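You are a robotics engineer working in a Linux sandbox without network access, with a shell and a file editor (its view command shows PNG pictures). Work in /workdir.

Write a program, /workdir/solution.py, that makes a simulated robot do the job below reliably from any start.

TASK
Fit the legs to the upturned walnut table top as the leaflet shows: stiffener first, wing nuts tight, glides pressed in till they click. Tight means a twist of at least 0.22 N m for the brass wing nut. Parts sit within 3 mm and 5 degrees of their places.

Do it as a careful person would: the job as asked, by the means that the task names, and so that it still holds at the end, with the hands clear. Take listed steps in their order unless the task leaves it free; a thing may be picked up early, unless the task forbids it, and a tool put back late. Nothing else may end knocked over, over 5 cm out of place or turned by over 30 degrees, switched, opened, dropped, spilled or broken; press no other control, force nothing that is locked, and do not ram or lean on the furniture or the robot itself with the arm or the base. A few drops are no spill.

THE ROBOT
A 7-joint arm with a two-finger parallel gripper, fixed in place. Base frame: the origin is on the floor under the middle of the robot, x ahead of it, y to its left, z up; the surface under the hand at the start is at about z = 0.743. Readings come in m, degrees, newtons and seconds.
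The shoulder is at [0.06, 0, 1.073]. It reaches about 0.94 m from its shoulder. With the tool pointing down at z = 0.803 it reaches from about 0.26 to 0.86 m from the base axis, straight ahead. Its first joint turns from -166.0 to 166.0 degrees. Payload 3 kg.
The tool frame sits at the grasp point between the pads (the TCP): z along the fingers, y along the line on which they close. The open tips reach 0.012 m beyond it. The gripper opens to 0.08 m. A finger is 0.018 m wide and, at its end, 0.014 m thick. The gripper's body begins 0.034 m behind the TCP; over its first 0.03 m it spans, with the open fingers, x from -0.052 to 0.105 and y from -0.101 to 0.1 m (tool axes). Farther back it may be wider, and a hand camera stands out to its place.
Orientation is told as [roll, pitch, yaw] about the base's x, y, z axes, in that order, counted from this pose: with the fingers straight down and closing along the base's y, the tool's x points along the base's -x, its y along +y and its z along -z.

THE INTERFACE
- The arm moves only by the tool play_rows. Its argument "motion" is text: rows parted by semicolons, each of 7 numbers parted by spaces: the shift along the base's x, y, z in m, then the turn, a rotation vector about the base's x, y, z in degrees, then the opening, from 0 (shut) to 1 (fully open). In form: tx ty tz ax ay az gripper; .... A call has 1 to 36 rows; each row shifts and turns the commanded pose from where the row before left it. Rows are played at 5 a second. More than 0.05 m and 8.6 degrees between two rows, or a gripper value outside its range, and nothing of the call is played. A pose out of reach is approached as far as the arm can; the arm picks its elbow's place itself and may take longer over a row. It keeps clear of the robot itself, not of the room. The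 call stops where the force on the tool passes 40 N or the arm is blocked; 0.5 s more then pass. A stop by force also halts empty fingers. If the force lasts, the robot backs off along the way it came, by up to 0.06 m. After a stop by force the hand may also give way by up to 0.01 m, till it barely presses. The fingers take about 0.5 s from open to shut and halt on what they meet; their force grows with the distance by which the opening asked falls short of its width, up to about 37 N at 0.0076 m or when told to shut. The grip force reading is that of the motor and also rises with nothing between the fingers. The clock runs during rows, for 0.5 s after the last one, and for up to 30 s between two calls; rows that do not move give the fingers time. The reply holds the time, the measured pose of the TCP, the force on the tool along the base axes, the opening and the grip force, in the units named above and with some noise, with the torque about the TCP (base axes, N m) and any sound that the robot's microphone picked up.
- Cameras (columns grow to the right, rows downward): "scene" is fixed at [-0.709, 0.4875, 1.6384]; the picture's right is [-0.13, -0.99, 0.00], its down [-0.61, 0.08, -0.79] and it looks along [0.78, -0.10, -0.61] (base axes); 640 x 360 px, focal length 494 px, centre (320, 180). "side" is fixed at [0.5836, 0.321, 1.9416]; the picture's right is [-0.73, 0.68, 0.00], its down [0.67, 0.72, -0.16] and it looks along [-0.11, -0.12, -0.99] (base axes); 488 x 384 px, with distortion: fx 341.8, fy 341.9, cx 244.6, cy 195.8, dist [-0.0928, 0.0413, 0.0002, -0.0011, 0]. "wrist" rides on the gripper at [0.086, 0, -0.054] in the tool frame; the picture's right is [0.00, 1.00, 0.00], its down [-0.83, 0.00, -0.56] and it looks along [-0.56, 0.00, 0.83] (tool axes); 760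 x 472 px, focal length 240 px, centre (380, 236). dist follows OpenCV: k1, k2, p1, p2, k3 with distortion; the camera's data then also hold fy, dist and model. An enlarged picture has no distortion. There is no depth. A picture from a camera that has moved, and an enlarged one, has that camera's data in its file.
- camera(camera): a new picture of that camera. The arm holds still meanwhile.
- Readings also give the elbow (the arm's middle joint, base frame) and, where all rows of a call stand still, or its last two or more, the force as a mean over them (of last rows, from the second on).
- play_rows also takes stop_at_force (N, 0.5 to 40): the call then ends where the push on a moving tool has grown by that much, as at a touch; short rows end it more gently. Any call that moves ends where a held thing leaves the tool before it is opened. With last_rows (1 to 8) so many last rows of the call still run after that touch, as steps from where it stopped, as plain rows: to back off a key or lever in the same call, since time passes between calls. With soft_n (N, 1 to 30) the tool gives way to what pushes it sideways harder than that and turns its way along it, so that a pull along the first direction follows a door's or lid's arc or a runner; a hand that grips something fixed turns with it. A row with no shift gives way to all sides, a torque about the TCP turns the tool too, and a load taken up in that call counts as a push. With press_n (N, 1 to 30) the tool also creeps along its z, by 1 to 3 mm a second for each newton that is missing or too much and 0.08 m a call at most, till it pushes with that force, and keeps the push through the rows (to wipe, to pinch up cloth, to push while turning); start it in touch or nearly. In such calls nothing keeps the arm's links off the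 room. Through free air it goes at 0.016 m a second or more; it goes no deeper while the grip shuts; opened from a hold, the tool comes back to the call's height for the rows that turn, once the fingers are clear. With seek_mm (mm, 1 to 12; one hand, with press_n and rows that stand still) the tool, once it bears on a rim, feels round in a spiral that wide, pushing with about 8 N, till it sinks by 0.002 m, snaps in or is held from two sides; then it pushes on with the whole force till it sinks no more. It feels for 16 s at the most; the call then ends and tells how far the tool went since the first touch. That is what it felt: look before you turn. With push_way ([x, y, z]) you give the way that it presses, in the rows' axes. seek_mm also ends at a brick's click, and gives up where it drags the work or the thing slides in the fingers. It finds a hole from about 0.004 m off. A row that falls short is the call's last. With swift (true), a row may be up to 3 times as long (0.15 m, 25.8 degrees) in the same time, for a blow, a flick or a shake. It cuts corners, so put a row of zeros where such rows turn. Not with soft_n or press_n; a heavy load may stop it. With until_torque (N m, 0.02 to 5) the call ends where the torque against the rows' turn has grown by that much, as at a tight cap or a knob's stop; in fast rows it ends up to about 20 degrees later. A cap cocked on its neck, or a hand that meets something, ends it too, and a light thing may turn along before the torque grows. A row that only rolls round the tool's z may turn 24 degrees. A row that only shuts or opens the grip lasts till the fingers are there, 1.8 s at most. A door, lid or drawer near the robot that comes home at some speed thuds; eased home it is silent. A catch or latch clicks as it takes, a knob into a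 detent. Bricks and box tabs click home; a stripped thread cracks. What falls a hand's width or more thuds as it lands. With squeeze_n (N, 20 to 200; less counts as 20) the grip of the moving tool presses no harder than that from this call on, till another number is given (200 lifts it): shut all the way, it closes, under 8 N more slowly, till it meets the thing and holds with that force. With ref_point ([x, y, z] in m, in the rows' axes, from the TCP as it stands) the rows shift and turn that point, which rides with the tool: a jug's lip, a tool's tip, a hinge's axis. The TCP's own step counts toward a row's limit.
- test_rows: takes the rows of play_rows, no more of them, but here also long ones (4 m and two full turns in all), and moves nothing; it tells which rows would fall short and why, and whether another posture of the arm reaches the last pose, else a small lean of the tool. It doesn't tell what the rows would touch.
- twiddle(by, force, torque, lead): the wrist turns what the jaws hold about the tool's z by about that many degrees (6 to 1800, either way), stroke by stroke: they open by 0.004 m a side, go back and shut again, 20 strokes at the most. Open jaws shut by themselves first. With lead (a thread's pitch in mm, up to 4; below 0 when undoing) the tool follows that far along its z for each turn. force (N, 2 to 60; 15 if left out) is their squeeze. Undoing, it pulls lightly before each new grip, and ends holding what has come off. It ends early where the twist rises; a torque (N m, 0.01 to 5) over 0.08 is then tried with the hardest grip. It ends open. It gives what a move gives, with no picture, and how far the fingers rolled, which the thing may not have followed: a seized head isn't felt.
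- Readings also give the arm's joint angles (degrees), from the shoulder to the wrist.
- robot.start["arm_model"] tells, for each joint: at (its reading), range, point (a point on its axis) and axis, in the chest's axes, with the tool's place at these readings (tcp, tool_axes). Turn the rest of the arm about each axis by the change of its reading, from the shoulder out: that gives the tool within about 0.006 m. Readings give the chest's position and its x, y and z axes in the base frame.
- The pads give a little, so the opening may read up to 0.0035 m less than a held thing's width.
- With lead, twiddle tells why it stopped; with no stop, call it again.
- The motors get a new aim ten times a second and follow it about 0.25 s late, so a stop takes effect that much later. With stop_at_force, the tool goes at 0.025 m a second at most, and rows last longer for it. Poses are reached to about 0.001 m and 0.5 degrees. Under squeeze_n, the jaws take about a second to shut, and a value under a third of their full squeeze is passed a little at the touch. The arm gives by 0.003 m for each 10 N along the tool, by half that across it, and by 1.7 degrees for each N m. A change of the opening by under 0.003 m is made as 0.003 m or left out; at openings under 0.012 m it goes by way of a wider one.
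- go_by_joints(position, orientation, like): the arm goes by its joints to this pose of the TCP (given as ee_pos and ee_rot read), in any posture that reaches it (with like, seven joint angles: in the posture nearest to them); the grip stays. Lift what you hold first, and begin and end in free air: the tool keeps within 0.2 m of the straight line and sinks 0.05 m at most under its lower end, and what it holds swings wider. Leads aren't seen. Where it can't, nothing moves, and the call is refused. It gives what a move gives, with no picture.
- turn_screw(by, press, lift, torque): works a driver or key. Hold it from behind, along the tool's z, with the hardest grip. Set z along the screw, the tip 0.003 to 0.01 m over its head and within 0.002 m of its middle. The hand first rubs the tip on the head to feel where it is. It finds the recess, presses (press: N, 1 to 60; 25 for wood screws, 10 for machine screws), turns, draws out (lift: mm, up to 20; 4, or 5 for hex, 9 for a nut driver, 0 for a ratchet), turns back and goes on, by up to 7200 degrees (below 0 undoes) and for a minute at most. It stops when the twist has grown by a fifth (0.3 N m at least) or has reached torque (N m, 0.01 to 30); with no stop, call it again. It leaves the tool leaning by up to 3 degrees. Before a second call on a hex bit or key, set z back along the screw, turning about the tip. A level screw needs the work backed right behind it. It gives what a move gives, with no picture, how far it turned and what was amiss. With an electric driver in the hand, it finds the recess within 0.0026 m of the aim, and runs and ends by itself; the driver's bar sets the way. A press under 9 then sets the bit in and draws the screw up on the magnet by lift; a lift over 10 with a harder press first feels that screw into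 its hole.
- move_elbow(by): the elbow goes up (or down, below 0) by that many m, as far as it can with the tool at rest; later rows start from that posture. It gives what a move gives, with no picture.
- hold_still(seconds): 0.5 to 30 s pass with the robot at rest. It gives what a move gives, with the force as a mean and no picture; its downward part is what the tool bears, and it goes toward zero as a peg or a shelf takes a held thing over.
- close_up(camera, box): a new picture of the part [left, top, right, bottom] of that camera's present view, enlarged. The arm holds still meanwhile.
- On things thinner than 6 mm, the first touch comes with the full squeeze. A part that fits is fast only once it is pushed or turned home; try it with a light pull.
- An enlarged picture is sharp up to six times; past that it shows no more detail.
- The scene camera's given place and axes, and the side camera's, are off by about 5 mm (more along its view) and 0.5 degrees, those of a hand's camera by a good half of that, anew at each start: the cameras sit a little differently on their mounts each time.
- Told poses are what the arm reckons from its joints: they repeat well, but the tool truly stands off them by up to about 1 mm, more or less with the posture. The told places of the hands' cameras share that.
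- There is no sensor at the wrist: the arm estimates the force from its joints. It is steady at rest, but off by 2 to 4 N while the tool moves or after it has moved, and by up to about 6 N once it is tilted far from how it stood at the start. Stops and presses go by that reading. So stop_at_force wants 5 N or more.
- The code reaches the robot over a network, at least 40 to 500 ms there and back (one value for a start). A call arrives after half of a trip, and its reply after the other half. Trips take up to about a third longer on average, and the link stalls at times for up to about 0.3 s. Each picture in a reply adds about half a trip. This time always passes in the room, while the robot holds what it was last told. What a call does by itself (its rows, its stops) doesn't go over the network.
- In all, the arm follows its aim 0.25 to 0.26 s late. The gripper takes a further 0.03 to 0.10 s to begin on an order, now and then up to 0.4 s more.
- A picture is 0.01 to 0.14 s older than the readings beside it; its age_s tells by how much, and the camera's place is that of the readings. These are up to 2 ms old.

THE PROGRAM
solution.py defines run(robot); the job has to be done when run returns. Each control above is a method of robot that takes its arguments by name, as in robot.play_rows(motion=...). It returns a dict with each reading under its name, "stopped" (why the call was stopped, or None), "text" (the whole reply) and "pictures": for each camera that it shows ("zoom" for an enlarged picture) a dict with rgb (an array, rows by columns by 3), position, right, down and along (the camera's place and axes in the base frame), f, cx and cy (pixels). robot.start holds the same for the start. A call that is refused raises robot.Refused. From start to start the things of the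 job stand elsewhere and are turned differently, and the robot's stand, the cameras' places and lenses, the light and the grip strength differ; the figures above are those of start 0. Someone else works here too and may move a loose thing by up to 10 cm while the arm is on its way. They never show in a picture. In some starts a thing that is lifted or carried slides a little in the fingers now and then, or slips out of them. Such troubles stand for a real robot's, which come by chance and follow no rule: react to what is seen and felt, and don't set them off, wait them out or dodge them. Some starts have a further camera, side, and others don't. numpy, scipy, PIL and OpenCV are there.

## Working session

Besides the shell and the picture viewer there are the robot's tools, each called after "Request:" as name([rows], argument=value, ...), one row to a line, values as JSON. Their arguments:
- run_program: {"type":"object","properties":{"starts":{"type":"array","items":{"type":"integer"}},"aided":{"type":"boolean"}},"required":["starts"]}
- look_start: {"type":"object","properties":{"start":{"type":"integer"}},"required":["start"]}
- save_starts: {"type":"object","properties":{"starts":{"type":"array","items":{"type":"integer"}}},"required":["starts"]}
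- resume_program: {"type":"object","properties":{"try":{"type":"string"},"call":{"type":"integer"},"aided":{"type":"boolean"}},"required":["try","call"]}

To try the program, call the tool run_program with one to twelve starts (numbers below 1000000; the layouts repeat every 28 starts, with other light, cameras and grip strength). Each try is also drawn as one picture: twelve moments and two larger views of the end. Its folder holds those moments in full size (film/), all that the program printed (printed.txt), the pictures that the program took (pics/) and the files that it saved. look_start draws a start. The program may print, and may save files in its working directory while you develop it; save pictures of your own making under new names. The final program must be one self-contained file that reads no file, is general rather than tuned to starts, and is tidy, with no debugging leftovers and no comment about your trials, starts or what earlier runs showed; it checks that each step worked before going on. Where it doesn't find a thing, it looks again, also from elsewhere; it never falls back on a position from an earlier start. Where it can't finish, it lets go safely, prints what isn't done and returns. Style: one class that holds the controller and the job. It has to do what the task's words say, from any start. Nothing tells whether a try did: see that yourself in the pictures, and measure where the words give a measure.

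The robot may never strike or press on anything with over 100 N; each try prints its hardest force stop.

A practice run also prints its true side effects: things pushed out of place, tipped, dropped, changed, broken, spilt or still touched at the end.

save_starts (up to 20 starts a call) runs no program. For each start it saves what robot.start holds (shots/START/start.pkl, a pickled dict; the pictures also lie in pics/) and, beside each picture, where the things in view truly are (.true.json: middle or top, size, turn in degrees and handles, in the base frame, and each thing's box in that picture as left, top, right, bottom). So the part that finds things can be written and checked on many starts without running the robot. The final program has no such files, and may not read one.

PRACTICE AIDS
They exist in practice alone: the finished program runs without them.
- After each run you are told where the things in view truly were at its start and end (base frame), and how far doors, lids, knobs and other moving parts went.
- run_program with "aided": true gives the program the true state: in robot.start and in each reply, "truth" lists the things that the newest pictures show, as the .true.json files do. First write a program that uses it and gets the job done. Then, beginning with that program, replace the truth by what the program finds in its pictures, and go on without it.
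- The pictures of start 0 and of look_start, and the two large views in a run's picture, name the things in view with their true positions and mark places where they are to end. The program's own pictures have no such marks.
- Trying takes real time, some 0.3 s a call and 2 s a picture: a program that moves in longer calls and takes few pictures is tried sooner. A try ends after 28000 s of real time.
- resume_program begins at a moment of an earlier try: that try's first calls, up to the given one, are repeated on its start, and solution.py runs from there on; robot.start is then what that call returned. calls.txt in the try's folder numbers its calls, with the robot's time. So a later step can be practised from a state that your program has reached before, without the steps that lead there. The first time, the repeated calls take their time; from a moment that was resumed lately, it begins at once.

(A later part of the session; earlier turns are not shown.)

```bash
cd /workdir; sed -n 400,770p src/job.py
```

```text
                self.travel(hand_at(spot + (0.125 if yaw == 30 else 0.155) * Z, heading(spot - SHOULDER) + yaw))
                views.append(self.look(spot + corners_of((-0.05, -0.05, 0), (0.05, 0.05, STUD_HEIGHT))))
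                if yaw == 30:
                    views.append(self.look())

        def staged(change, view):
            camera = view.hand @ self.mount @ nudged(np.eye(4), change[6:])
            return SHAPES["top"], inverse(camera) @ nudged(self.top, change[:6])

        slack = (0.003, 0.003, 0, 0.1, 0.1, 1, 0.003, 0.003, 0.004, 0.4, 0.4, 0.4)
        change, support = fit_edges(views, staged, slack, (30, 30, 20, 20, 12, 8, 8, 5, 3, 2, 2))
        self.mount = self.mount @ nudged(np.eye(4), change[6:])
        self.things[0].place = nudged(self.top, change[:6])
        return support > 0.7 and views[2::4]

    def get_bearings(self):
        pictures = self.robot.start["pictures"]
        place, view = self.find_top(top_guesses([view_of(pictures["scene"]), self.wrist_view(pictures["wrist"])]))
        self.things = []
        self.note("top", place)
        self.feel_top()
        views = self.calibrate() or self.calibrate()
        if not views:
            raise Setback("the wrist camera's pictures don't agree with the table top")
        self.plane = self.top @ pose((0, 0.08, 0.01 - TOP_HEIGHT))
        self.find_leaflet([Record(**{**vars(each), "camera": each.hand @ self.mount}) for each in (view, *views)])
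        self.survey(*COUNTS, "leaflet", "holder")

    def check_cargo(self, views):
        """Measure how the held part sits between the fingers; tells whether it could be made out."""
        thing, pivot = self.cargo, self.hand @ pose(rotation=turn(X, 90))
        views = [self.masked(view, thing) for view in views]
        bar = thing.kind == "stiffener"
        slack = (0.001 * (not bar), 0.001, 0.0003, 1.5, 1.5, 3)
        fits = [fit_pose(views, thing.kind, thing.place, (0, 0, 0.0003, 0, 1.5, 0) if bar else slack,
                         (20, 12, 8, 5, 3, 2), pivot)]
        fits[0].support += 0.1
        if fits[0].support < 0.93:
            guesses = [self.hand @ pose(slide * Z, turn(Y, swing) @ turn(X, sag)) @ self.held
                       for slide, swing, sag in product(*SLIPS[thing.kind])]
            fits += fits_of(views, thing.kind, guesses, 0.0084, 0.0007, slack, 6, pivot)
        fit = self.best_of(views[0], fits)
        if fit:
            thing.place, self.held = fit.place, inverse(self.hand) @ fit.place
        return bool(fit)

    def close_looks(self, *places):
        """Enlarged pictures of the held part and of the poses that it is to take."""
        return [self.look(np.vstack([apply(place, points) for place in (self.cargo.place, *places)]))
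                for points in LANDMARKS[self.cargo.kind]]

    # ------------------------------------------------------------ handling

    def grip_for(self, thing, seat, near=None):
        """The best grip to bring a thing to that seat or, without one, to a free spot on the top; or None."""
        others = self.chart(thing)
        drops = drops_into(thing.kind, self.place_of(seat)) if seat else drops_onto(thing, self.top, others)
        return best_grip(thing, self.chart(), others, drops, *((self.aim, 0.003) if near is None else (near, 0.1)))

    def drop_for(self, drops, former=None):
        """The best way to let go of the held part, keeping to a former one while that still serves."""
        chart = self.chart()
        drop = (former and best_drop(chart, self.held, self.held_width, [former])
                or best_drop(chart, self.held, self.held_width, drops(self.held)))
        if not drop:
            raise Setback("there is no room to let go of the part as it is held")
        return drop

    def approach(self, thing, seat, grip):
        """Come over a thing, looking twice on the way, and tell the grip for it as it lies now."""
        missing = self.missing(*COUNTS)
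        for attempt in range(4):
            if thing.kind == "stiffener":
                self.stand_at(side_on(thing.place))
            else:
                self.opening = grip.opening if attempt else OPEN
                height = 0.04 if attempt else max(0.06, self.bench + 0.15 - grip.hand[2, 3])
                self.travel(shifted(grip.hand, height * Z), grip.hand)
            if attempt:
                self.refind(thing)
            else:
                self.scan(self.look())
            if self.missing(*COUNTS) > missing or not any(thing is other for other in self.things):
                raise Setback("a part is no longer where it was")
            former, grip = grip, self.grip_for(thing, seat, grip.hand)
            if not grip:
                raise Setback("the part can't be taken as it lies")
            if attempt and alike(former.hand, grip.hand):
                return grip
        raise Setback("the pictures disagree on how the part lies")

    def take(self, thing, seat, grip):
        grip = self.approach(thing, seat, grip)
        self.opening = grip.opening
        self.travel(shifted(grip.hand, 0.035 * Z), grip.hand)
        self.settle(shifted(grip.hand, 0.03 * Z))
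        deeper = 0.008 * grip.grounded
        blocked = self.lower(shifted(grip.hand, 0.004 * Z), 0.004) > 0.003
        blocked = blocked or self.lower(shifted(grip.hand, -deeper * Z), 0.001) > 0.002 + deeper
        if not blocked:
            self.grip(grip.pinch.width + 0.004)
            self.grip(0.0)
        if blocked or not -0.005 < self.width - grip.pinch.width < 0.002:
            self.shunned.append(grip.hand)
            self.grip(grip.opening)
            raise Setback("the fingers haven't got hold of the part")
        closing = self.hand[:3, 1]
        aside = (self.hand[:3, 3] - apply(thing.place, grip.pinch.point)) @ closing
        self.cargo, self.held_width, thing.handled = thing, grip.pinch.width, True
        self.held = inverse(self.hand) @ shifted(grip.part, aside * closing)
        self.rise(0.02, 0.005)

    def release(self):
        """Open the fingers just enough, draw them off and tell what they held."""
        thing, self.cargo = self.cargo, None
        self.grip(self.held_width + 0.007)
        self.rise(0.03, 0.006)
        self.opening = OPEN
        self.rise(0.03)
        if thing.kind == "stiffener":
            self.stand_at(side_on(thing.place))
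        return thing

    def set_down(self):
        """Put the held part on a free spot of the top."""
        drops = drops_onto(self.cargo, self.top, self.chart())
        drop = self.drop_for(drops)
        self.travel(shifted(drop.place, 0.035 * Z) @ inverse(self.held), drop.place @ inverse(self.held))
        if self.check_cargo(self.close_looks()):
            drop = self.drop_for(drops, drop)
            self.travel(shifted(drop.place, (drop.height + 0.012) * Z) @ inverse(self.held))
        self.lower(shifted(drop.place, drop.height * Z) @ inverse(self.held), 0.0015)
        self.shunned.append(self.aim)
        if not self.refind(self.release()):
            raise Setback("the part hasn't stayed where it was set down")

    def line_up(self, seat):
        """Hold the part over its seat and measure both in the same pictures; tells the drop."""
        drops, host, drop = drops_into(seat.kind, self.place_of(seat)), self.host_of(seat), None
        for _ in range(4):
            drop = self.drop_for(drops, drop)
            hand = drop.place @ inverse(self.held)
            self.travel(shifted(hand, (ENTRIES[seat.kind].entry + 0.02) * Z), shifted(hand, drop.height * Z))
            views = self.close_looks(drop.place)
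            if not self.check_cargo(views):
                raise Setback("the held part can't be made out")
            drop = self.drop_for(drops, drop)
            change = change_between(hand, drop.place @ inverse(self.held))
            if np.linalg.norm(change[:3]) < 0.006 and np.linalg.norm(change[3:]) < 5:
                break
        views = [self.masked(view, host) for view in views]
        fits = fits_of(views, host.kind, [host.place], 0.006, 0.0005, (0.0007, 0.0007, 0.0002, 0, 0, 0.1), 1)
        if fits and fits[0].support > 0.45:
            drop.place = fits[0].place @ inverse(host.place) @ drop.place
            shift = (fits[0].place - host.place)[:3, 3] * (1, 1, 0)
            if seat.host:
                host.place = shifted(host.place, shift)
            elif np.linalg.norm(shift) > 0.0012:
                self.shift_top(shifted(self.top, shift))
        return drop

    def insert(self, seat):
        """Lower the held part into its seat, and let go once it is seen to have entered."""
        way = ENTRIES[seat.kind]
        for aside in (0 * X, 0 * X, *(0.001 * toward(yaw) for yaw in (0, 120, 240))):
            drop = self.line_up(seat)
            hand = shifted(drop.place, aside) @ inverse(self.held)
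            self.settle(shifted(hand, (way.entry + 0.004) * Z))
            height = drop.height + self.lower(shifted(hand, drop.height * Z), 0.0015)
            if seat.kind in SMALL and height > way.entry - 0.0025:
                self.play([self.aim] * 2, press_n=TOUCH, seek_mm=3, push_way=[0, 0, -1])
            self.check_cargo(self.close_looks())
            sideways, upward = misfit(seat.kind, self.cargo.place, drop.place)
            if sideways < 0.003 and upward < drop.height + 0.004:
                break
            slope = self.cargo.place[2, 0] - drop.place[2, 0]
            if seat.kind == "stiffener" and abs(slope) > 0.004:
                self.held = self.held @ pose((0.0035 * np.sign(slope), 0, 0))
            self.rise(0.015, 0.005)
        else:
            raise Setback("the part doesn't go into its seat")
        yaw = heading(self.top[:3, :3].T @ self.cargo.place[:3, 0])
        rested = drop.place @ level((0, 0, way.rest), yaw - heading(self.top[:3, :3].T @ drop.place[:3, 0]))
        thing = self.release()
        thing.place = rested
        if not (self.refind(thing, drop.place) and self.lies_in(thing, seat)):
            raise Setback("the part isn't in its seat")

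    # ------------------------------------------------------------ fastening

    def check_seated(self, seat):
        """Back off, look at the part in this seat and tell how far it still stands above its place."""
        thing, home = seat.part, self.place_of(seat)
        self.rise(0.025)
        self.opening = OPEN
        self.rise(0.03)
        if not (self.refind(thing, pose((*thing.place[:2, 3], home[2, 3]))) and self.lies_in(thing, seat)):
            seat.part = None
            raise Setback(f"the {seat.kind} is no longer in its seat")
        return thing.place[2, 3] - home[2, 3]

    def spin(self, nut, orbit):
        """Run a wing nut down its stud by pushing its wings round with one finger; tells whether it resisted."""
        first = np.argmin([abs(wrap(point.bearing - heading(nut.place[:3, 1]), 180)) for point in orbit])
        hands = [point.hand for point in orbit[first:] + orbit[:first]]
        self.opening = OPEN
        self.travel(shifted(hands[0], 0.025 * Z), hands[0])
        self.lower(hands[0], 0.004)
        return bool(self.play((hands[1:] + hands[:1]) * 7, stop_at_force=NUDGE))

    def swing(self, nut, lean, first, last, **options):
        """Turn the hand round a nut from one yaw to another."""
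        yaws = np.linspace(first, last, int(abs(last - first) / 7.5) + 2)
        way = [turning_hand(nut.place[:3, 3], yaw, lean) for yaw in yaws]
        return self.play(way_between(self.aim, way[0]) + way[1:] + way[-1:], **options)

    def twist(self):
        """The torque with which the shut fingers turn the nut clockwise."""
        return self.reading["torque"][2]

    def stroke(self, nut):
        """Grip a wing nut and turn it as far as the hand has room; tells whether it resisted with the full twist."""
        def firm(readings):
            return readings[-1] > TWIST + 0.15 or len(readings) > 1 and np.mean(readings[-2:]) > TWIST

        lanes = lanes_at(self.chart(nut), nut.place[:3, 3])
        if not lanes:
            raise Setback("the hand has no room to turn the wing nut")
        lane, start = best_stroke(lanes, heading(nut.place[:3, 0]))
        hand = turning_hand(nut.place[:3, 3], start, lane.lean)
        self.opening = STROKE_OPENING
        self.travel(shifted(hand, 0.025 * Z), hand)
        self.settle(hand)
        self.grip(0.0)
        twists = [self.twist()]
        if twists[0] < TWIST:
            self.swing(nut, lane.lean, start, lane.last, until_torque=0.3)
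            twists = [self.twist()]
        yaw = start + wrap(heading(-self.aim[:3, 0]) - start + 170) - 170
        while not firm(twists) and yaw > lane.last - 3:
            step = 2 if twists[-1] > 0.15 else 3
            self.swing(nut, lane.lean, yaw, yaw - step)
            twists, yaw = twists + [self.twist()], yaw - step
        self.grip(STROKE_OPENING)
        return firm(twists)

    def tighten(self, seat):
        """Turn a wing nut till it sits on its washer and resists with the full twist."""
        nut, resisted = seat.part, False
        gap = nut.place[2, 3] - self.place_of(seat)[2, 3]
        for _ in range(20):
            orbit = gap > 0.0022 and not resisted and best_orbit(self.chart(nut), nut.place[:3, 3] - gap * Z)
            resisted, tight = (self.spin(nut, orbit), False) if orbit else (False, self.stroke(nut))
            gap = self.check_seated(seat)
            if tight and gap < 0.003:
                return
        raise Setback("the wing nut doesn't get tight")

    def press(self, seat):
        """Press a glide home with the shut fingers."""
        hand = best_press(self.chart(seat.part), apply(seat.part.place, (0, 0, 0.021)))
        self.opening = 0.0
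        self.travel(shifted(hand, 0.012 * Z), shifted(hand, -0.003 * Z))
        for force in PRESSES:
            self.move(shifted(hand, 0.002 * Z), 0.004)
            self.move(shifted(hand, -0.022 * Z), 0.001, stop_at_force=force)
            clicked = "snap" in str(self.reading.get("heard"))
            if clicked:
                break
        if self.check_seated(seat) > 0.0017 and not clicked:
            raise Setback("the glide hasn't clicked home")

    # ------------------------------------------------------------ the job

    def to_be_moved(self, seat):
        """Loose parts that lie in a seat's way, or that the frames would shut in once they are on."""
        area = apply(self.place_of(seat), CORNERS[seat.kind])
        found = [thing for thing in self.loose(*COUNTS) if thing.kind != seat.kind and depth_in(
            chart_of([apply(thing.place, SKINS[thing.kind])], self.bench, []),
            apply(self.place_of(seat), SKINS[seat.kind]), NEAR) > 0.001]
        if seat.kind == "frame":
            frames = [Record(kind="frame", place=self.place_of(other)) for other in self.seats if other.kind == "frame"]
            for thing in self.loose(*SMALL):
                charts = [self.chart(without, more=frames) for without in (None, thing)]
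                if not grips_on(thing, *charts) and np.linalg.norm(area[:, :2] - thing.place[:2, 3], axis=1).min() < 0.3:
                    found.append(thing)
        return found

    def next_move(self, seat):
        """Which thing to take next for this seat, whether it goes straight there, and by which grip."""
        def distance(thing, point):
            return np.linalg.norm(apply(thing.place, CORNERS[thing.kind]) - point, axis=1).min()

        parts = sorted(self.loose(seat.kind), key=lambda thing: distance(thing, self.place_of(seat)[:3, 3]))
        gaps = [(min(distance(thing, middle_of(part)) for part in parts), thing)
                for thing in self.loose(*COUNTS) if thing.kind != seat.kind and not thing.handled]
        neighbours = [thing for gap, thing in sorted(gaps, key=lambda entry: entry[0]) if gap < 0.1]
        for things, goal in ((self.to_be_moved(seat), None), (parts, seat), (parts, None), (neighbours, None)):
            for thing in things:
                grip = self.grip_for(thing, goal)
                if grip:
                    return thing, goal, grip
        raise Setback(f"the hand can't get at the {seat.kind}")

    def advance(self, seat):
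        """Do the next thing that a seat needs."""
        self.unwind()
        if not seat.part:
            seat.part = next((thing for thing in self.loose(seat.kind) if self.lies_in(thing, seat)), None)
        if seat.part:
            if seat.kind == "frame":
                seat.part.place = seat.part.place @ level((0, 0, 0), 180 * (seat.part.place[:3, 0] @ self.top[:3, 0] < 0))
            elif seat.kind == "nut":
                self.tighten(seat)
            elif seat.kind == "glide":
                self.press(seat)
            seat.done = True
        elif not self.loose(seat.kind):
            raise Setback(f"no {seat.kind} is to be seen")
        else:
            thing, goal, grip = self.next_move(seat)
            self.take(thing, goal, grip)
            if goal:
                self.insert(seat)
            else:
                self.set_down()

    def recover(self):
        """After a setback: put down what is held, get clear, and look for what is missing."""
        if self.cargo:
            self.set_down()
        self.rise(max(0.02, self.bench + 0.12 - self.aim[2, 3]))
        self.grip(OPEN)
        self.scan(self.look())
        self.check_top()
        seat = next(seat for seat in self.seats if not seat.done)
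        if self.missing(seat.kind) and not seat.part:
            self.inspect(seat)
        self.survey(*COUNTS)

    def persist(self, step, finished):
        """Repeat a step, recovering from its setbacks, till it is finished; tells whether it got there."""
        troubled = False
        for _ in range(20):
            try:
                if troubled and self.outline.size:
                    self.recover()
                troubled = False
                step()
            except (Setback, self.robot.Refused) as setback:
                print("Setback:", setback)
                troubled = True
            if finished():
                return True
        return False

    def work(self):
        ready = self.persist(self.get_bearings, lambda: self.outline.size)
        for seat in self.seats:
            ready = ready and self.persist(lambda: self.advance(seat), lambda: seat.done)
        self.rise(max(0.0, BENCH + 0.28 - self.aim[2, 3]))
        undone = [seat.kind for seat in self.seats if not seat.done]
        print("Not done: " + ", ".join(undone) if undone else "The legs are fitted.")
```

```bash
cd /workdir; cat src/vis.py src/find.py
```

```text
# ---------------------------------------------------------------- fitting shapes to pictures
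# A view has an image, a lens (f, cx, cy), the camera's pose and the solids of the hand.

def view_of(picture):
    axes = Rotation.from_matrix(np.transpose([picture[name] for name in ("right", "down", "along")]))
    return Record(rgb=picture["rgb"], image=cv2.GaussianBlur(picture["rgb"].astype(np.float32), (0, 0), 0.8),
                  f=picture["f"], centre=np.array([picture["cx"], picture["cy"]]) - 0.5,
                  camera=pose(picture["position"], axes.as_matrix()), blinds=[])


def pixels_of(view, in_camera):
    depth = np.maximum(in_camera[..., 2:], 1e-3)
    return in_camera[..., :2] / depth * view.f + view.centre


def drawn(model, in_camera, view):
    """Where a shape's edge samples fall in the picture, and the unit normals of the edges there."""
    samples = samples_of(model, inverse(in_camera)[:3, 3])
    spots = pixels_of(view, apply(in_camera, samples[:, 0]))
    along = unit(pixels_of(view, apply(in_camera, samples[:, 0] + 1e-4 * samples[:, 1])) - spots)
    return spots, along[:, ::-1] * (1, -1)


def in_sight(model, in_camera, view):
    eye = inverse(in_camera)[:3, 3]
    samples = samples_of(model, eye)
    rays = unit(eye - samples[:, 0])
    points = apply(in_camera, samples[:, 0])
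    spots = pixels_of(view, points)
    seen = (np.einsum("nfk,nk->nf", samples[:, 2:], rays).max(axis=1) > 0.03) & (points[:, 2] > 0.02)
    seen &= np.all((spots > 4) & (spots < np.array(view.image.shape[1::-1]) - 5), axis=1)
    seen[seen] = ~hidden(samples[seen, 0], eye, model.solids)
    seen[seen] = ~hidden(points[seen], np.zeros(3), view.blinds)
    return seen


def colours_at(image, spots):
    grid = spots.astype(np.float32)
    return cv2.remap(image, grid[..., 0], grid[..., 1], cv2.INTER_LINEAR, borderMode=cv2.BORDER_REPLICATE)


def edges_near(view, spots, normals, reach):
    """For each sample, the signed distance in pixels to the likeliest edge, and that edge's clearness."""
    steps = np.arange(-reach - 2, reach + 2.1, 0.5)
    across = spots[:, None] + steps[:, None] * normals[:, None]
    along = (normals[:, ::-1] * (1, -1))[:, None]
    profile = np.mean([colours_at(view.image, across + offset * along) for offset in (-2, 0, 2)], axis=0)
    slope = np.linalg.norm(profile[:, 4:] - profile[:, :-4], axis=2)
    clear = slope / (profile[:, 2:-2].mean(axis=2) + 40)
    steps = steps[2:-2]
    peak = np.zeros(slope.shape, bool)
    peak[:, 1:-1] = (slope[:, 1:-1] >= slope[:, :-2]) & (slope[:, 1:-1] > slope[:, 2:])
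    merit = peak * clear / (clear + 0.12) * np.exp(-0.7 * (steps / reach) ** 2)
    rows, best = np.arange(len(spots)), np.clip(merit.argmax(axis=1), 1, len(steps) - 2)
    before, middle, after = (slope[rows, best + offset] for offset in (-1, 0, 1))
    fine = np.clip(0.25 * (before - after) / np.minimum(before - 2 * middle + after, -1e-6), -0.25, 0.25)
    return steps[best] + fine, np.clip((clear[rows, best] - 0.03) / 0.09, 0, 1) * peak[rows, best]


def fit_edges(views, staged, slack, reaches=(8, 5, 3, 2, 2)):
    """Find the changes (about as large as slack) with which staged(changes, view), a shape and its pose
    in the camera, lies on the pictures' edges. Also tells what share of the samples found an edge."""
    slack = np.array(slack, float)
    free = np.flatnonzero(slack)
    changes, support = np.zeros(len(slack)), 0.0
    for reach in reaches:
        slopes, gaps, trust = [], [], []
        for view in views:
            model, place = staged(changes, view)
            seen = in_sight(model, place, view)
            if not seen.any():
                continue
            spots, normals = (values[seen] for values in drawn(model, place, view))
            gap, clear = edges_near(view, spots, normals, reach)
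            tried = [drawn(*staged(changes + 0.01 * slack * (np.arange(len(slack)) == index), view), view)[0]
                     for index in free]
            slopes.append(100 * np.einsum("pnk,nk->np", np.array(tried)[:, seen] - spots, normals))
            gaps.append(gap)
            trust.append(clear)
        if not gaps:
            return changes, 0.0
        slopes, gaps, trust = map(np.concatenate, (slopes, gaps, trust))
        step = np.zeros(len(free))
        for width in np.geomspace(reach, max(0.6, reach / 5), 6):
            weight = trust / (1 + ((gaps - slopes @ step) / width) ** 2) ** 2 / (4 * width ** 2)
            step = np.linalg.solve(slopes.T * weight @ slopes + np.eye(len(free)),
                                   slopes.T * weight @ gaps - changes[free] / slack[free])
        changes[free] += step * slack[free]
        support = float(np.mean(trust * (np.abs(gaps - slopes @ step) < 1.5)))
    return changes, support


# ---------------------------------------------------------------- finding things in pictures

SEARCHED = (0.72, 0.36)


def silhouette(view, solids):
    """The pixels that these solids, given in the camera's axes, take up."""
    mask = np.zeros(view.image.shape[:2], np.uint8)
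    for solid in solids:
        ahead = solid.corners[:, 2] > 0.02
        front, back = solid.corners[ahead][:, None], solid.corners[~ahead]
        cuts = front + (back - front) * (front[..., 2:] - 0.02) / (front[..., 2:] - back[:, 2:])
        if ahead.any():
            spots = pixels_of(view, np.vstack([front[:, 0], cuts.reshape(-1, 3)]))
            cv2.fillConvexPoly(mask, cv2.convexHull(spots.round().astype(np.int32)), 1)
    return mask


def uncovered(view, solids):
    """The pixels that these solids leave free; those on which parts may lie don't count."""
    return cv2.dilate(silhouette(view, [solid for solid in solids if not solid.bears]), np.ones((5, 5), np.uint8)) ^ 1


def floor_plan(view, plane, half, cell):
    """What a view shows of a plane (given as a pose), as seen from straight above, and where it shows it."""
    x, y = np.meshgrid(*(np.arange(-reach, reach + cell / 2, cell) for reach in half))
    in_camera = apply(inverse(view.camera) @ plane, np.stack([x, y, 0 * x], axis=-1))
    spots = pixels_of(view, in_camera)
    shown = (in_camera[..., 2] > 0.02) & np.all((spots > 0) & (spots < view.image.shape[1::-1]), axis=-1)
    return colours_at(view.image, spots), shown & (colours_at(uncovered(view, view.blinds), spots) == 1)


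def contrasts(values, shown, inner, outer, cell, yaws):
    """By how much a rectangle stands out from the band round it, for each of its yaws and each cell."""
    cells = int(np.hypot(*outer) / cell) + 1
    offsets = np.stack(np.meshgrid(*[np.arange(-cells, cells + 1) * cell] * 2), axis=-1)
    layers = np.dstack([values * shown, shown]).astype(np.float32)
    scores = []
    for yaw in yaws:
        local = np.abs(offsets @ turn(Z, yaw)[:2, :2])
        inside = np.all(local <= inner, axis=-1)
        sums = [cv2.filter2D(layers, -1, (mask / mask.sum()).astype(np.float32), borderType=cv2.BORDER_CONSTANT)
                for mask in (inside, np.all(local <= outer, axis=-1) & ~inside)]
        within, around = (total[..., 0] / np.maximum(total[..., 1], 0.02) for total in sums)
        scores.append((within - around) * np.sqrt(np.clip(np.minimum(sums[0][..., 1], sums[1][..., 1]), 0, 1)))
    return np.array(scores)


def peaks_of(scores, plane, half, cell, yaws, count, apart):
    """The highest scores, no two of them close together, each with its pose on the plane."""
    best, peaks = scores.max(axis=0), []
    for _ in range(count):
        row, column = np.unravel_index(best.argmax(), best.shape)
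        place = level((column * cell - half[0], row * cell - half[1], 0), yaws[scores[:, row, column].argmax()])
        peaks.append((best[row, column], plane @ place))
        cv2.circle(best, (int(column), int(row)), int(apart / cell), -1.0, -1)
    return peaks


def top_guesses(views):
    """Likely poses of the walnut top, a rectangle that is redder than its surroundings."""
    plane, half, cell, yaws = pose((0.2, 0, BENCH + TOP_HEIGHT)), (0.9, 0.9), 0.008, np.arange(0, 180, 3)
    scores = 0
    for view in views:
        colours, shown = floor_plan(view, plane, half, cell)
        red = np.log(colours[..., 0] + 12) - np.log(colours[..., 1] + 12)
        red = np.clip(red - np.median(red[shown]), -0.05, 0.25)
        scores = scores + contrasts(red, shown, (0.2, 0.145), (0.24, 0.185), cell, yaws)
    return [place for _, place in peaks_of(scores, plane, half, cell, yaws, 3, 0.25)]


def colour_clue(kind, colours, walnut):
    """How well each colour suits that kind of thing, from 0 to 1, judged against the walnut's colour."""
    logs = np.log(colours + 12) - np.log(walnut + 12)
    blue, bright = logs[..., 2] - logs[..., 0], logs[..., 1]
    if kind == "nut":
        return np.clip((-0.1 - blue) / 0.2, 0, 1)
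    if kind in ("top", "holder", "bench"):
        return np.clip((0.18 - abs(blue - 0.03)) / 0.06, 0, 1)
    lit = {"frame": 0.1 - bright, "stiffener": bright + 0.6, "glide": bright + 0.1}.get(kind, bright + 0.35)
    return np.clip((blue - 0.14) / 0.12, 0, 1) * np.clip(lit / 0.2, 0, 1)


def bench_outline(view, plane, walnut):
    """Corners of the part of the wooden bench that the view shows, in the plane's axes."""
    colours, shown = floor_plan(view, plane, SEARCHED, 0.004)
    wood = cv2.morphologyEx(np.uint8(shown & (colour_clue("bench", colours, walnut) > 0.9)), cv2.MORPH_OPEN,
                            np.ones((5, 5), np.uint8))
    return cv2.convexHull(cv2.findNonZero(wood))[:, 0] * 0.004 - SEARCHED if wood.any() else np.zeros((0, 2))


def blobs_of(kind, view, plane, outline, walnut, count):
    """Poses on the plane, within the outline, where something has the colour and size of that kind of part."""
    cell, yaws, inner, outer, apart = 0.002, [0], (0.009, 0.009), (0.024, 0.024), 0.025
    if kind in ("stiffener", "frame"):
        cell, yaws, apart = 0.004, np.arange(0, 180, 3), 0.08
        inner, outer = ((0.148, 0.006), (0.17, 0.022)) if kind == "stiffener" else ((0.022, 0.135), (0.04, 0.155))
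    colours, shown = floor_plan(view, plane, SEARCHED, cell)
    bench = cv2.fillConvexPoly(np.zeros(shown.shape, np.uint8), np.int32((outline + SEARCHED) / cell), 1)
    scores = contrasts(colour_clue(kind, colours, walnut) * bench, shown, inner, outer, cell, yaws)
    return [place for score, place in peaks_of(scores, plane, SEARCHED, cell, yaws, count, apart) if score > 0.2]


def colour_match(view, kind, place, walnut):
    """The share of a thing that the view shows, and how well that coincides with a patch of its colour."""
    in_camera = inverse(view.camera) @ place
    points, inside = apply(in_camera, SHAPES[kind].edges[:, 0]), silhouette(view, placed(in_camera, SHAPES[kind].solids))
    free = uncovered(view, [solid for solid in view.blinds if hidden(points, np.zeros(3), [solid], 0.001).any()])
    band = 2 * int(0.005 * view.f / np.linalg.norm(in_camera[:3, 3])) + 3
    around = cv2.dilate(inside, np.ones((band, band), np.uint8)) & uncovered(view, view.blinds)
    judged = (inside & free | around) == 1
    clue, inside = colour_clue(kind, view.image[judged], walnut), inside[judged]
    shown = cv2.remap(free, pixels_of(view, points).astype(np.float32)[None], None, cv2.INTER_NEAREST).mean()
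    return Record(shown=shown, overlap=float((clue * inside).sum() / (np.maximum(clue, inside).sum() + 1)))


def edge_layers(view, spread):
    """How clear the picture's edges are in each of 12 directions, each edge widened by so many pixels."""
    slopes = np.stack([cv2.Sobel(view.image, -1, *order) / 4 for order in ((1, 0), (0, 1))], axis=-1)
    strength = np.linalg.norm(slopes, axis=-1)
    steepest = np.take_along_axis(slopes, strength.argmax(axis=-1)[..., None, None], axis=2)[:, :, 0]
    clear = np.clip((np.linalg.norm(strength, axis=-1) / (view.image.mean(axis=-1) + 40) - 0.03) / 0.12, 0, 1)
    facing = np.degrees(np.arctan2(steepest[..., 1], steepest[..., 0]))
    kernel = np.ones((2 * spread + 1,) * 2, np.uint8)
    return np.array([cv2.dilate(clear * (np.abs(wrap(facing - 15 * index, 180)) < 15), kernel) for index in range(12)])


def search_edges(view, model, places, reach, step, ways):
    """Slide the shape two ways from each of these poses; gives where each lies best on the edges, best first."""
    offsets = np.array(list(product(np.arange(-reach, reach + step / 2, step), repeat=2))) @ ways
    distance = np.linalg.norm(places[0][:3, 3] - view.camera[:3, 3])
    layers = edge_layers(view, int(np.ceil(0.5 * step * view.f / distance)))
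    found = []
    for place in places:
        in_camera = inverse(view.camera) @ place
        seen = in_sight(model, in_camera, view)
        if seen.sum() < 12:
            continue
        normals = drawn(model, in_camera, view)[1][seen]
        points = apply(in_camera, samples_of(model, inverse(in_camera)[:3, 3])[seen, 0])
        spots = pixels_of(view, points + (offsets @ view.camera[:3, :3])[:, None]).round().astype(int)
        columns, rows = np.clip(spots, 0, np.array(view.image.shape[1::-1]) - 1).T
        facing = (np.degrees(np.arctan2(normals[:, 1], normals[:, 0])) / 15).round().astype(int) % 12
        scores = layers[facing[:, None], rows, columns].sum(axis=0) / (seen.sum() + 6)
        scores -= 0.02 * np.linalg.norm(offsets, axis=1) / reach
        found.append((scores.max(), shifted(place, offsets[scores.argmax()])))
    return [place for _, place in sorted(found, key=lambda entry: -entry[0])]


def fit_pose(views, kind, place, slack, reaches, pivot=None):
    """Fit a thing's shape to the views; the slack of its pose is counted in the pivot's axes, if there is one."""
    pivot = pose(place[:3, 3]) if pivot is None else pivot

    def moved(change):
        return pivot @ nudged(np.eye(4), change) @ inverse(pivot) @ place

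    def staged(change, view):
        return SHAPES[kind], inverse(view.camera) @ moved(change)

    change, support = fit_edges(views, staged, slack, reaches)
    return Record(kind=kind, place=moved(change), support=support)


def fits_of(views, kind, guesses, reach, step, slack, count, pivot=None):
    """Fit a thing from the most promising guesses, each slid along those of the first two axes that have slack."""
    pixels = 2 * step * views[0].f / np.linalg.norm(guesses[0][:3, 3] - views[0].camera[:3, 3])
    ways = (np.eye(4) if pivot is None else pivot)[:3, :2] * np.sign(slack[:2])
    return [fit_pose(views, kind, start, slack, np.geomspace(max(pixels, 5), 2, 5).round(), pivot)
            for start in search_edges(views[0], SHAPES[kind], guesses, reach, step, ways.T)[:count]]
```

```bash
cd /workdir; cat devjob.py dev.py lg.sh /tmp/full.py /tmp/res.py /tmp/ed.py /tmp/e9.py /tmp/e8.py
```

```text
import pickle,time,os,json,traceback
np.set_printoptions(precision=2,suppress=True,linewidth=200)
LOG=open('log.txt','w')
def log(*a): print(*a,file=LOG,flush=True)
MM=np.array([1e3,1e3,1e3,1,1,1])
class Counted:
    def __init__(s,robot): s.r=robot; s.n=0; s.start=robot.start; s.Refused=robot.Refused; s.seen=set()
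    def __getattr__(s,k):
        def f(**a):
            s.n+=1
            try: r=getattr(s.r,k)(**a)
            except s.Refused as e: log(s.n,'REFUSED',k,e); raise
            if k=='test_rows':
                key=''.join(c for c in r['text'] if not c.isdigit())[:60]
                if key not in s.seen or 'short' in key: s.seen.add(key); log(s.n,'test',r['text'][:400])
            return r
        return f
def show(v,items,tag):
    im=np.ascontiguousarray((255*(v.rgb/255.)**0.7).astype(np.uint8))
    for kind,place in items:
        place=inverse(v.camera)@place; model=SHAPES[kind]
        s,n=drawn(model,place,v); m=in_sight(model,place,v)
        for p,q in zip(s[m],n[m]):
            t=q[::-1]*(1,-1)*2; cv2.line(im,tuple(((p-t)*16).astype(int)),tuple(((p+t)*16).astype(int)),(0,255,0),1,cv2.LINE_AA,4)
    cv2.putText(im,'%d %s'%(ME.robot.n,tag),(5,20),0,0.7,(255,255,0),2)
    os.makedirs('dbg',exist_ok=True); cv2.imwrite('dbg/%04d_%s.jpg'%(ME.robot.n,tag),im[...,::-1])
_fits_of=fits_of
def fits_of(views,kind,guesses,*a,**k):
    F=_fits_of(views,kind,guesses,*a,**k)
    if ME.ctx=='line_up' and F and len(guesses)==1:
        log(ME.robot.n,'  host',kind,(change_between(guesses[0],F[0].place)*MM),'sup %.2f'%F[0].support)
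        for i,v in enumerate(views): show(v,[(kind,F[0].place)],'host%d'%i)
    if ME.ctx=='read_nut' and F:
        b=max(F,key=lambda f:f.support); ME.nutfit=b
        if b.support<0.6: show(views[0],[(kind,b.place)],'readnut')
    return F
_misfit=misfit
def misfit(kind,place,seat):
    r=_misfit(kind,place,seat)
    if ME.ctx in('insert','press'): log(ME.robot.n,'  misfit %.1f up %.1f'%(r[0]*1e3,r[1]*1e3))
    return r
def traced(name,quiet=False):
    def f(self,*a,**k):
        old=self.ctx; self.ctx=name
        if not quiet: log(self.robot.n,'>>',name,*[x.kind for x in a if hasattr(x,'kind')],'t=%.0f'%(time.time()-self.t0))
        try: return getattr(TableFitter,name)(self,*a,**k)
        except Setback as e:
            if not hasattr(e,'told'): e.told=1; log(self.robot.n,'SETBACK in',name,e)
            raise
        finally: self.ctx=old
    return f
class Dev(TableFitter):
    verbose=False; ctx=''; limit=99; setbacks=0
    def __init__(self,robot):
        global ME; ME=self; self.t0=time.time()
        super().__init__(Counted(robot))
    def rel(self,place):
        p=inverse(self.top)@place if self.things else place
        return '%s yaw %.0f tilt %.1f'%((p[:3,3]*1e3).round(1),heading(p[:3,0]),tilt_of(p))
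    def say(self,tag=''):
        r=self.reading
        log(self.robot.n,tag,'pos',np.array(r['ee_pos'])*1e3,'F',np.array(r.get('mean force',r['force'])),'Tz',r['torque'][2],'w',r['gripper_width'],(r['stopped'] or '')[:90],r.get('heard') or '')
    def play(self,way,**k):
        try: s=super().play(way,**k)
        except Setback: self.say('LOST'); raise
        with open('joints.pkl','ab') as f: pickle.dump((self.robot.n,self.hand,self.reading['joint angles'],self.reading['elbow'],s),f)
        if s or self.verbose or self.reading.get('heard'): self.say('STOP' if s else '')
        return s
    def lower(self,target,*a):
        r=super().lower(target,*a)
        if abs(r)>0.001: log(self.robot.n,'  lower off',change_between(target,self.hand)*MM,'F',np.array(self.reading['force']))
        return r
    def best_of(self,view,fits):
        b=super().best_of(view,fits)
        if fits:
            def ov(f): return colour_match(view,f.kind,f.place,self.walnut) if self.walnut is not None else Record(shown=0,overlap=0)
            C=sorted(fits,key=lambda f:(-f.merit,-f.support)); f=C[0]; c=ov(f)
            o=[g for g in C if g.kind!=f.kind or abs(tilt_of(g.place)-tilt_of(f.place))>15 or np.linalg.norm(g.place[:3,3]-f.place[:3,3])>0.003][:1]
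            where=self.rel(f.place) if self.ctx!='check_cargo' else 'slip %s'%(change_between(self.held,inverse(self.hand)@f.place)*MM)
            log(self.robot.n,'  ',self.ctx,f.kind,'OK' if b else 'NO',where,'sup %.2f shown %.2f ovl %.2f'%(f.support,c.shown,c.overlap),*['| 2nd %s %.2f %.2f tilt %.0f'%(g.kind,g.support,ov(g).overlap,tilt_of(g.place)) for g in o])
            show(view,[(f.kind,f.place)],self.ctx+'_'+f.kind+('_ok' if b else '_no'))
        else: log(self.robot.n,'  ',self.ctx,'no fits'); show(view,[],self.ctx+'_none')
        return b
    def wrist_view(self,p):
        v=super().wrist_view(p)
        with open('views.pkl','ab') as f: pickle.dump(dict(n=self.robot.n,hand=v.hand,camera=v.camera,width=self.width,things=self.things,held=self.held),f)
        return v
    def grip(self,o):
        super().grip(o)
        if o==0 and self.ctx=='take': self.say('  shut')
    def forget(self,thing): log(self.robot.n,'forget',thing.kind,self.rel(thing.place)); super().forget(thing)
    def calibrate(self):
        s=super().calibrate(); log('calib',change_between(np.eye(4),inverse(MOUNT)@self.mount)*MM,bool(s),self.top[:3,3]*1e3); return s
    def next_move(self,seat):
        t=time.time(); thing,goal,g=r=super().next_move(seat)
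        log(self.robot.n,'MOVE',thing.kind,self.rel(thing.place),'seat' if goal else 'STAGE','lean %.0f cost %.1f w %.3f'%(angle_between(g.hand[:3,2],-Z),g.cost,g.pinch.width),g.pinch.point,'%.1fs'%(time.time()-t)); return r
    def advance(self,seat):
        self.save('c%04d'%self.robot.n)
        try: super().advance(seat)
        except Setback as e:
            if not hasattr(e,'told'): log(self.robot.n,'SETBACK',e)
            raise
    def stroke(self,nut):
        self.tw=[]; w=heading(nut.place[:3,0]); l,y=best_stroke(lanes_at(self.chart(nut),nut.place[:3,3]),w)
        r=super().stroke(nut); log(self.robot.n,'  stroke lean',l.lean,'lag %.0f room %.0f'%((w-y+15)%180-15,y-l.last),'T',np.array(self.tw),'w',self.ww); return r
    def shift_top(self,place):
        log(self.robot.n,'TOP shifted',change_between(self.top,place)*MM); super().shift_top(place)
    def unwind(self):
        j=self.reading['joint angles']; super().unwind()
        if j is not self.reading['joint angles']: log(self.robot.n,'unwind',np.array(j),np.array(self.reading['joint angles']))
    tw=[]; ww=0
    def twist(self):
        t=super().twist(); self.tw=self.tw+[t]; self.ww=self.width; return t
    def recover(self):
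        self.setbacks+=1
        if self.setbacks>self.limit: raise SystemError('too many setbacks')
        traced('recover')(self)
    def save(self,name):
        os.makedirs('st',exist_ok=True)
        pickle.dump({k:v for k,v in self.__dict__.items() if k not in('robot','reading','t0','limit','setbacks','get_bearings','nutfit')}|{'n':self.robot.n},open('st/'+name+'.pkl','wb'))
    def load(self,path):
        self.__dict__.update(pickle.load(open(path,'rb'))); self.robot.n=self.n; self.ctx=''
        self.__dict__.setdefault('upset',set())
        if self.plane is None: self.plane=self.top @ pose((0, 0.08, 0.01 - TOP_HEIGHT))
for _n in ('take','insert','set_down','tighten','press','survey'): setattr(Dev,_n,traced(_n))
for _n in ('check_cargo','line_up','refind','scan','find_holder','find_leaflet','check_top','inspect'): setattr(Dev,_n,traced(_n,True))
def dev_run(robot,load=None,limit=8):
    c=Dev(robot); c.limit=limit
    if load: c.load(load); c.get_bearings=lambda: None
    try: c.work()
    except Exception: s=traceback.format_exc(); log(s); print(s[-200:])
    print('calls',c.robot.n,'setbacks',c.setbacks,'%.0fs'%(time.time()-c.t0)); log('END')
import pickle,time,os,glob,json
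for _f in ('head','geo','parts','vis','plan','find'):
    if os.path.exists(f'/workdir/src/{_f}.py'): exec(open(f'/workdir/src/{_f}.py').read())
np.set_printoptions(precision=3,suppress=True,linewidth=160)
def mkview(p):
    return Record(image=cv2.GaussianBlur(p['rgb'].astype(np.float32),(0,0),0.8),rgb=p['rgb'],f=p['f'],centre=np.array([p['cx'],p['cy']])-0.5,
      middle=np.array(p['rgb'].shape[1::-1])/2-0.5,free=np.ones(p['rgb'].shape[:2],np.float32),camera=pose(p['position'],Rotation.from_matrix(np.array([p['right'],p['down'],p['along']]).T).as_matrix()),told=pose(p['position'],Rotation.from_matrix(np.array([p['right'],p['down'],p['along']]).T).as_matrix()),blinds=[])
def overlay(view,model,place,im=None,col=(0,255,0)):
    if im is None: im=np.ascontiguousarray((255*(view.rgb/255.)**0.7).astype(np.uint8))
    s,n=drawn(model,place,view); v=in_sight(model,place,view)
    for p,q in zip(s[v],n[v]):
        t=q[::-1]*(1,-1)*2
        cv2.line(im,tuple(((p-t)*16).astype(int)),tuple(((p+t)*16).astype(int)),col,1,cv2.LINE_AA,4)
    return im
def sheet(ims,cols,w=None,out='/tmp/a.png'):
    if w: ims=[cv2.resize(i,(w,int(i.shape[0]*w/i.shape[1])),interpolation=cv2.INTER_AREA) for i in ims]
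    ims=list(ims)
    while len(ims)%cols: ims.append(ims[0]*0)
    cv2.imwrite(out,np.vstack([np.hstack(ims[k:k+cols]) for k in range(0,len(ims),cols)])[...,::-1])
def load_data(s):
    d=pickle.load(open(sorted(glob.glob(f'/workdir/runs/*_start{s}/data.pkl'))[-1],'rb'))
    for v in d['views']+[d['first']]: v.image=cv2.GaussianBlur(v.rgb.astype(np.float32),(0,0),0.8)
    return d
def run_pics(run):
    """call number -> png path"""
    calls=[l.split() for l in open(f'/workdir/runs/{run}/calls.txt')]
    ns=[int(c[0]) for c in calls if c[-1] in('camera','close_up')]
    files=sorted((f for f in glob.glob(f'/workdir/runs/{run}/pics/*.png') if not os.path.basename(f).startswith('000')),key=lambda f:int(os.path.basename(f).split('_')[0]))
    return dict(zip(ns[-len(files):],files))
def told_view(path):
    p=json.load(open(path[:-4]+'.json')); p['rgb']=cv2.imread(path)[...,::-1].copy(); return view_of(p)
def state(run,n):
    f=[f for f in sorted(glob.glob(f'/workdir/runs/{run}/st/*.pkl')) if int(f[-8:-4])<=n][-1]; return Record(**pickle.load(open(f,'rb')))
def run_view(run,n):
    with open(f'/workdir/runs/{run}/views.pkl','rb') as f:
        while True:
            d=pickle.load(f)
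            if d['n']==n: break
    v=told_view(run_pics(run)[n]); v.hand=d['hand']; v.camera=d['camera']; v.blinds=placed(inverse(inverse(d['hand'])@d['camera']),hand_solids(d['width'])); v.things=d['things']; v.held=d['held']; return v
def load_job():
    exec(open('/workdir/src/job.py').read(),globals())
def offline(run,n):
    """a TableFitter in the state of picture n"""
    load_job(); c=TableFitter.__new__(TableFitter); c.__dict__.update(vars(state(run,n)))
    v=run_view(run,n); c.things=v.things; c.held=v.held
    r=Rotation.from_matrix(v.hand[:3,:3]@FINGERS_DOWN.T).as_euler('xyz',degrees=True)
    c.reading=dict(ee_pos=v.hand[:3,3],ee_rot=r,gripper_width=0.02); return c,v
#!/bin/bash
# lg.sh run [from] [to] : condensed log
awk -v a=${2:-0} -v b=${3:-99999} '($1+0>=a && $1+0<=b)' /workdir/runs/$1/log.txt | grep -v "^  \|^Trace\|^$\| scan \|>> take\|   host \|test every" | sed 's/ | 2nd.*//; s/shown/sh/; s/  */ /g; s/stopped in row \([0-9]*\): the \([a-z]*\).*asked.*pos[a-z ]*/row \1 \2/; s/check_cargo/cc/; s/refind/rf/' | cut -c1-${W:-130}
def run(robot):
    dev_run(robot,limit=5)
def run(robot):
    dev_run(robot,load='/workdir/runs/026_start3/st/c0295.pkl',limit=4)
J='/workdir/src/job.py'; P='/workdir/src/plan.py'; F='/workdir/src/find.py'; D='/workdir/devjob.py'; R='/workdir/src/parts.py'; V='/workdir/src/vis.py'; G='/workdir/src/geo.py'
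def sub(path, old, new):
    s=open(path).read()
    assert s.count(old)==1, (s.count(old), path, old[:70])
    open(path,'w').write(s.replace(old,new))
def between(path, a, b, new):
    s=open(path).read(); i=s.index(a); j=s.index(b,i); open(path,'w').write(s[:i]+new+s[j:])
def spots(c):
    H=c.all_of('holder')[0].place; T=c.top
    return [('ridge',H,(0.021,0.0,0.03)),('holder edge',H,(-0.055,0.06,0.03)),('rim',T,(-0.218,-0.05,0.0)),('plate',T,(-0.118,0.0,0.012)),
            ('stiff',T,(0.03,0.001,0.01)),('ridge out',H,(0.037,0.05,0.03)),('top edge',T,(-0.203,0.06,0.01)),('stud',T,(-0.135,-0.038,0.03)),('plate2',T,(0.113,-0.08,0.012)),('by plate',T,(0.106,0.0,0.012))]
def drop_at(c,thing,F,p,high=0.04):
    g=c.grip_for(thing,None); c.take(thing,None,g)
    D=[Record(place=F@level(np.array(p)+high*Z,y),least=0.0,most=0.1,cost=0) for y in range(0,360,30)]
    d=c.drop_for(lambda held:D); c.travel(shifted(d.place,d.height*Z)@inverse(c.held))
    c.forget(c.cargo); c.cargo=None; c.grip(OPEN)
def run(robot):
    c=Dev(robot); c.load('/workdir/runs/026_start3/st/c0192.pkl'); c.limit=99
    KIND='washer'; thing=c.loose(KIND)[0]
    for name,F,p in spots(c):
        try:
            c.unwind(); log('CASE',name); drop_at(c,thing,F,p)
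        except Setback as e: log('SB0',e)
        for k in range(4):
            try:
                old=c.loose(KIND); c.recover()
                new=[t for t in c.loose(KIND) if not any(t is o for o in old)]
                if not new and k and not c.missing(KIND): new=[thing]
                if not new: log('NOTFOUND'); break
                thing=new[0]; c.unwind(); g=c.grip_for(thing,None)
                if not g: log('NOGRIP',c.rel(thing.place)); c.look(middle_of(thing)+corners_of((-0.03,)*3,(0.03,)*3)); thing=None; break
                log('PLAN',c.rel(thing.place),'lean %.0f'%angle_between(g.hand[:3,2],-Z),'cost %.1f'%g.cost,g.pinch.point*1e3)
                c.take(thing,None,g); c.set_down(); log('RESULT',c.rel(thing.place)); break
            except Setback as e: log('SB',e)
        if thing is None or not any(thing is t for t in c.things) or np.abs(apply(inverse(c.top),middle_of(thing))[:2]).max()>0.11 or tilt_of(thing.place)>5:
            rest=[t for t in c.loose(KIND) if not t.handled and abs(t.place[2,3]-c.bench-RIDGE_HEIGHT)<0.002]
            if not rest: break
            thing=rest[0]
def lay(c,nut,yaw0):
    others=c.chart(nut)
    D=[Record(place=c.top@resting('nut',turn(Z,yaw)@turn(X,t),np.array([0,y,0]),0),least=0.0005,most=0.008,cost=abs(wrap(yaw-yaw0))/30) for yaw in range(0,360,30) for t in (-78,78) for y in (0.04,-0.04,0.105)]
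    g=best_grip(nut,c.chart(),others,lambda held:D if abs(held[1,0])>0.9 else [],c.aim,0.003)
    if not g: return False
    c.approach=lambda *a:g
    try: c.take(nut,None,g)
    finally: del c.approach
    d=c.drop_for(lambda held:D); h=shifted(d.place,d.height*Z)@inverse(c.held)
    c.travel(shifted(h,0.03*Z)); c.lower(h); c.refind(c.release()); return True
def run(robot):
    c=Dev(robot); c.load('/workdir/runs/026_start3/st/c0295.pkl'); c.limit=99
    n=0
    for k in range(18):
      try:
        c.unwind()
        nuts=sorted(c.loose('nut'),key=lambda t:np.linalg.norm(middle_of(t)-c.top[:3,3])); nut=nuts[0]
        if tilt_of(nut.place)<10:
            n+=1
            c.stand_at(hand_at(middle_of(nut)+0.08*Z,heading(middle_of(nut)))); c.refind(nut)
            if lay(c,nut,n*70): log('LAID',c.rel(nut.place),nut.place[2,:3]); continue
        g=c.grip_for(nut,None)
        log('PLAN',c.rel(nut.place),nut.place[2,:3],'w',g.pinch.width,'lean %.0f'%angle_between(g.hand[:3,2],-Z),'cost %.1f'%g.cost)
        c.take(nut,None,g); c.set_down(); log('RESULT',c.rel(nut.place))
      except Setback as e:
        log('SB',e); c.recover()
```

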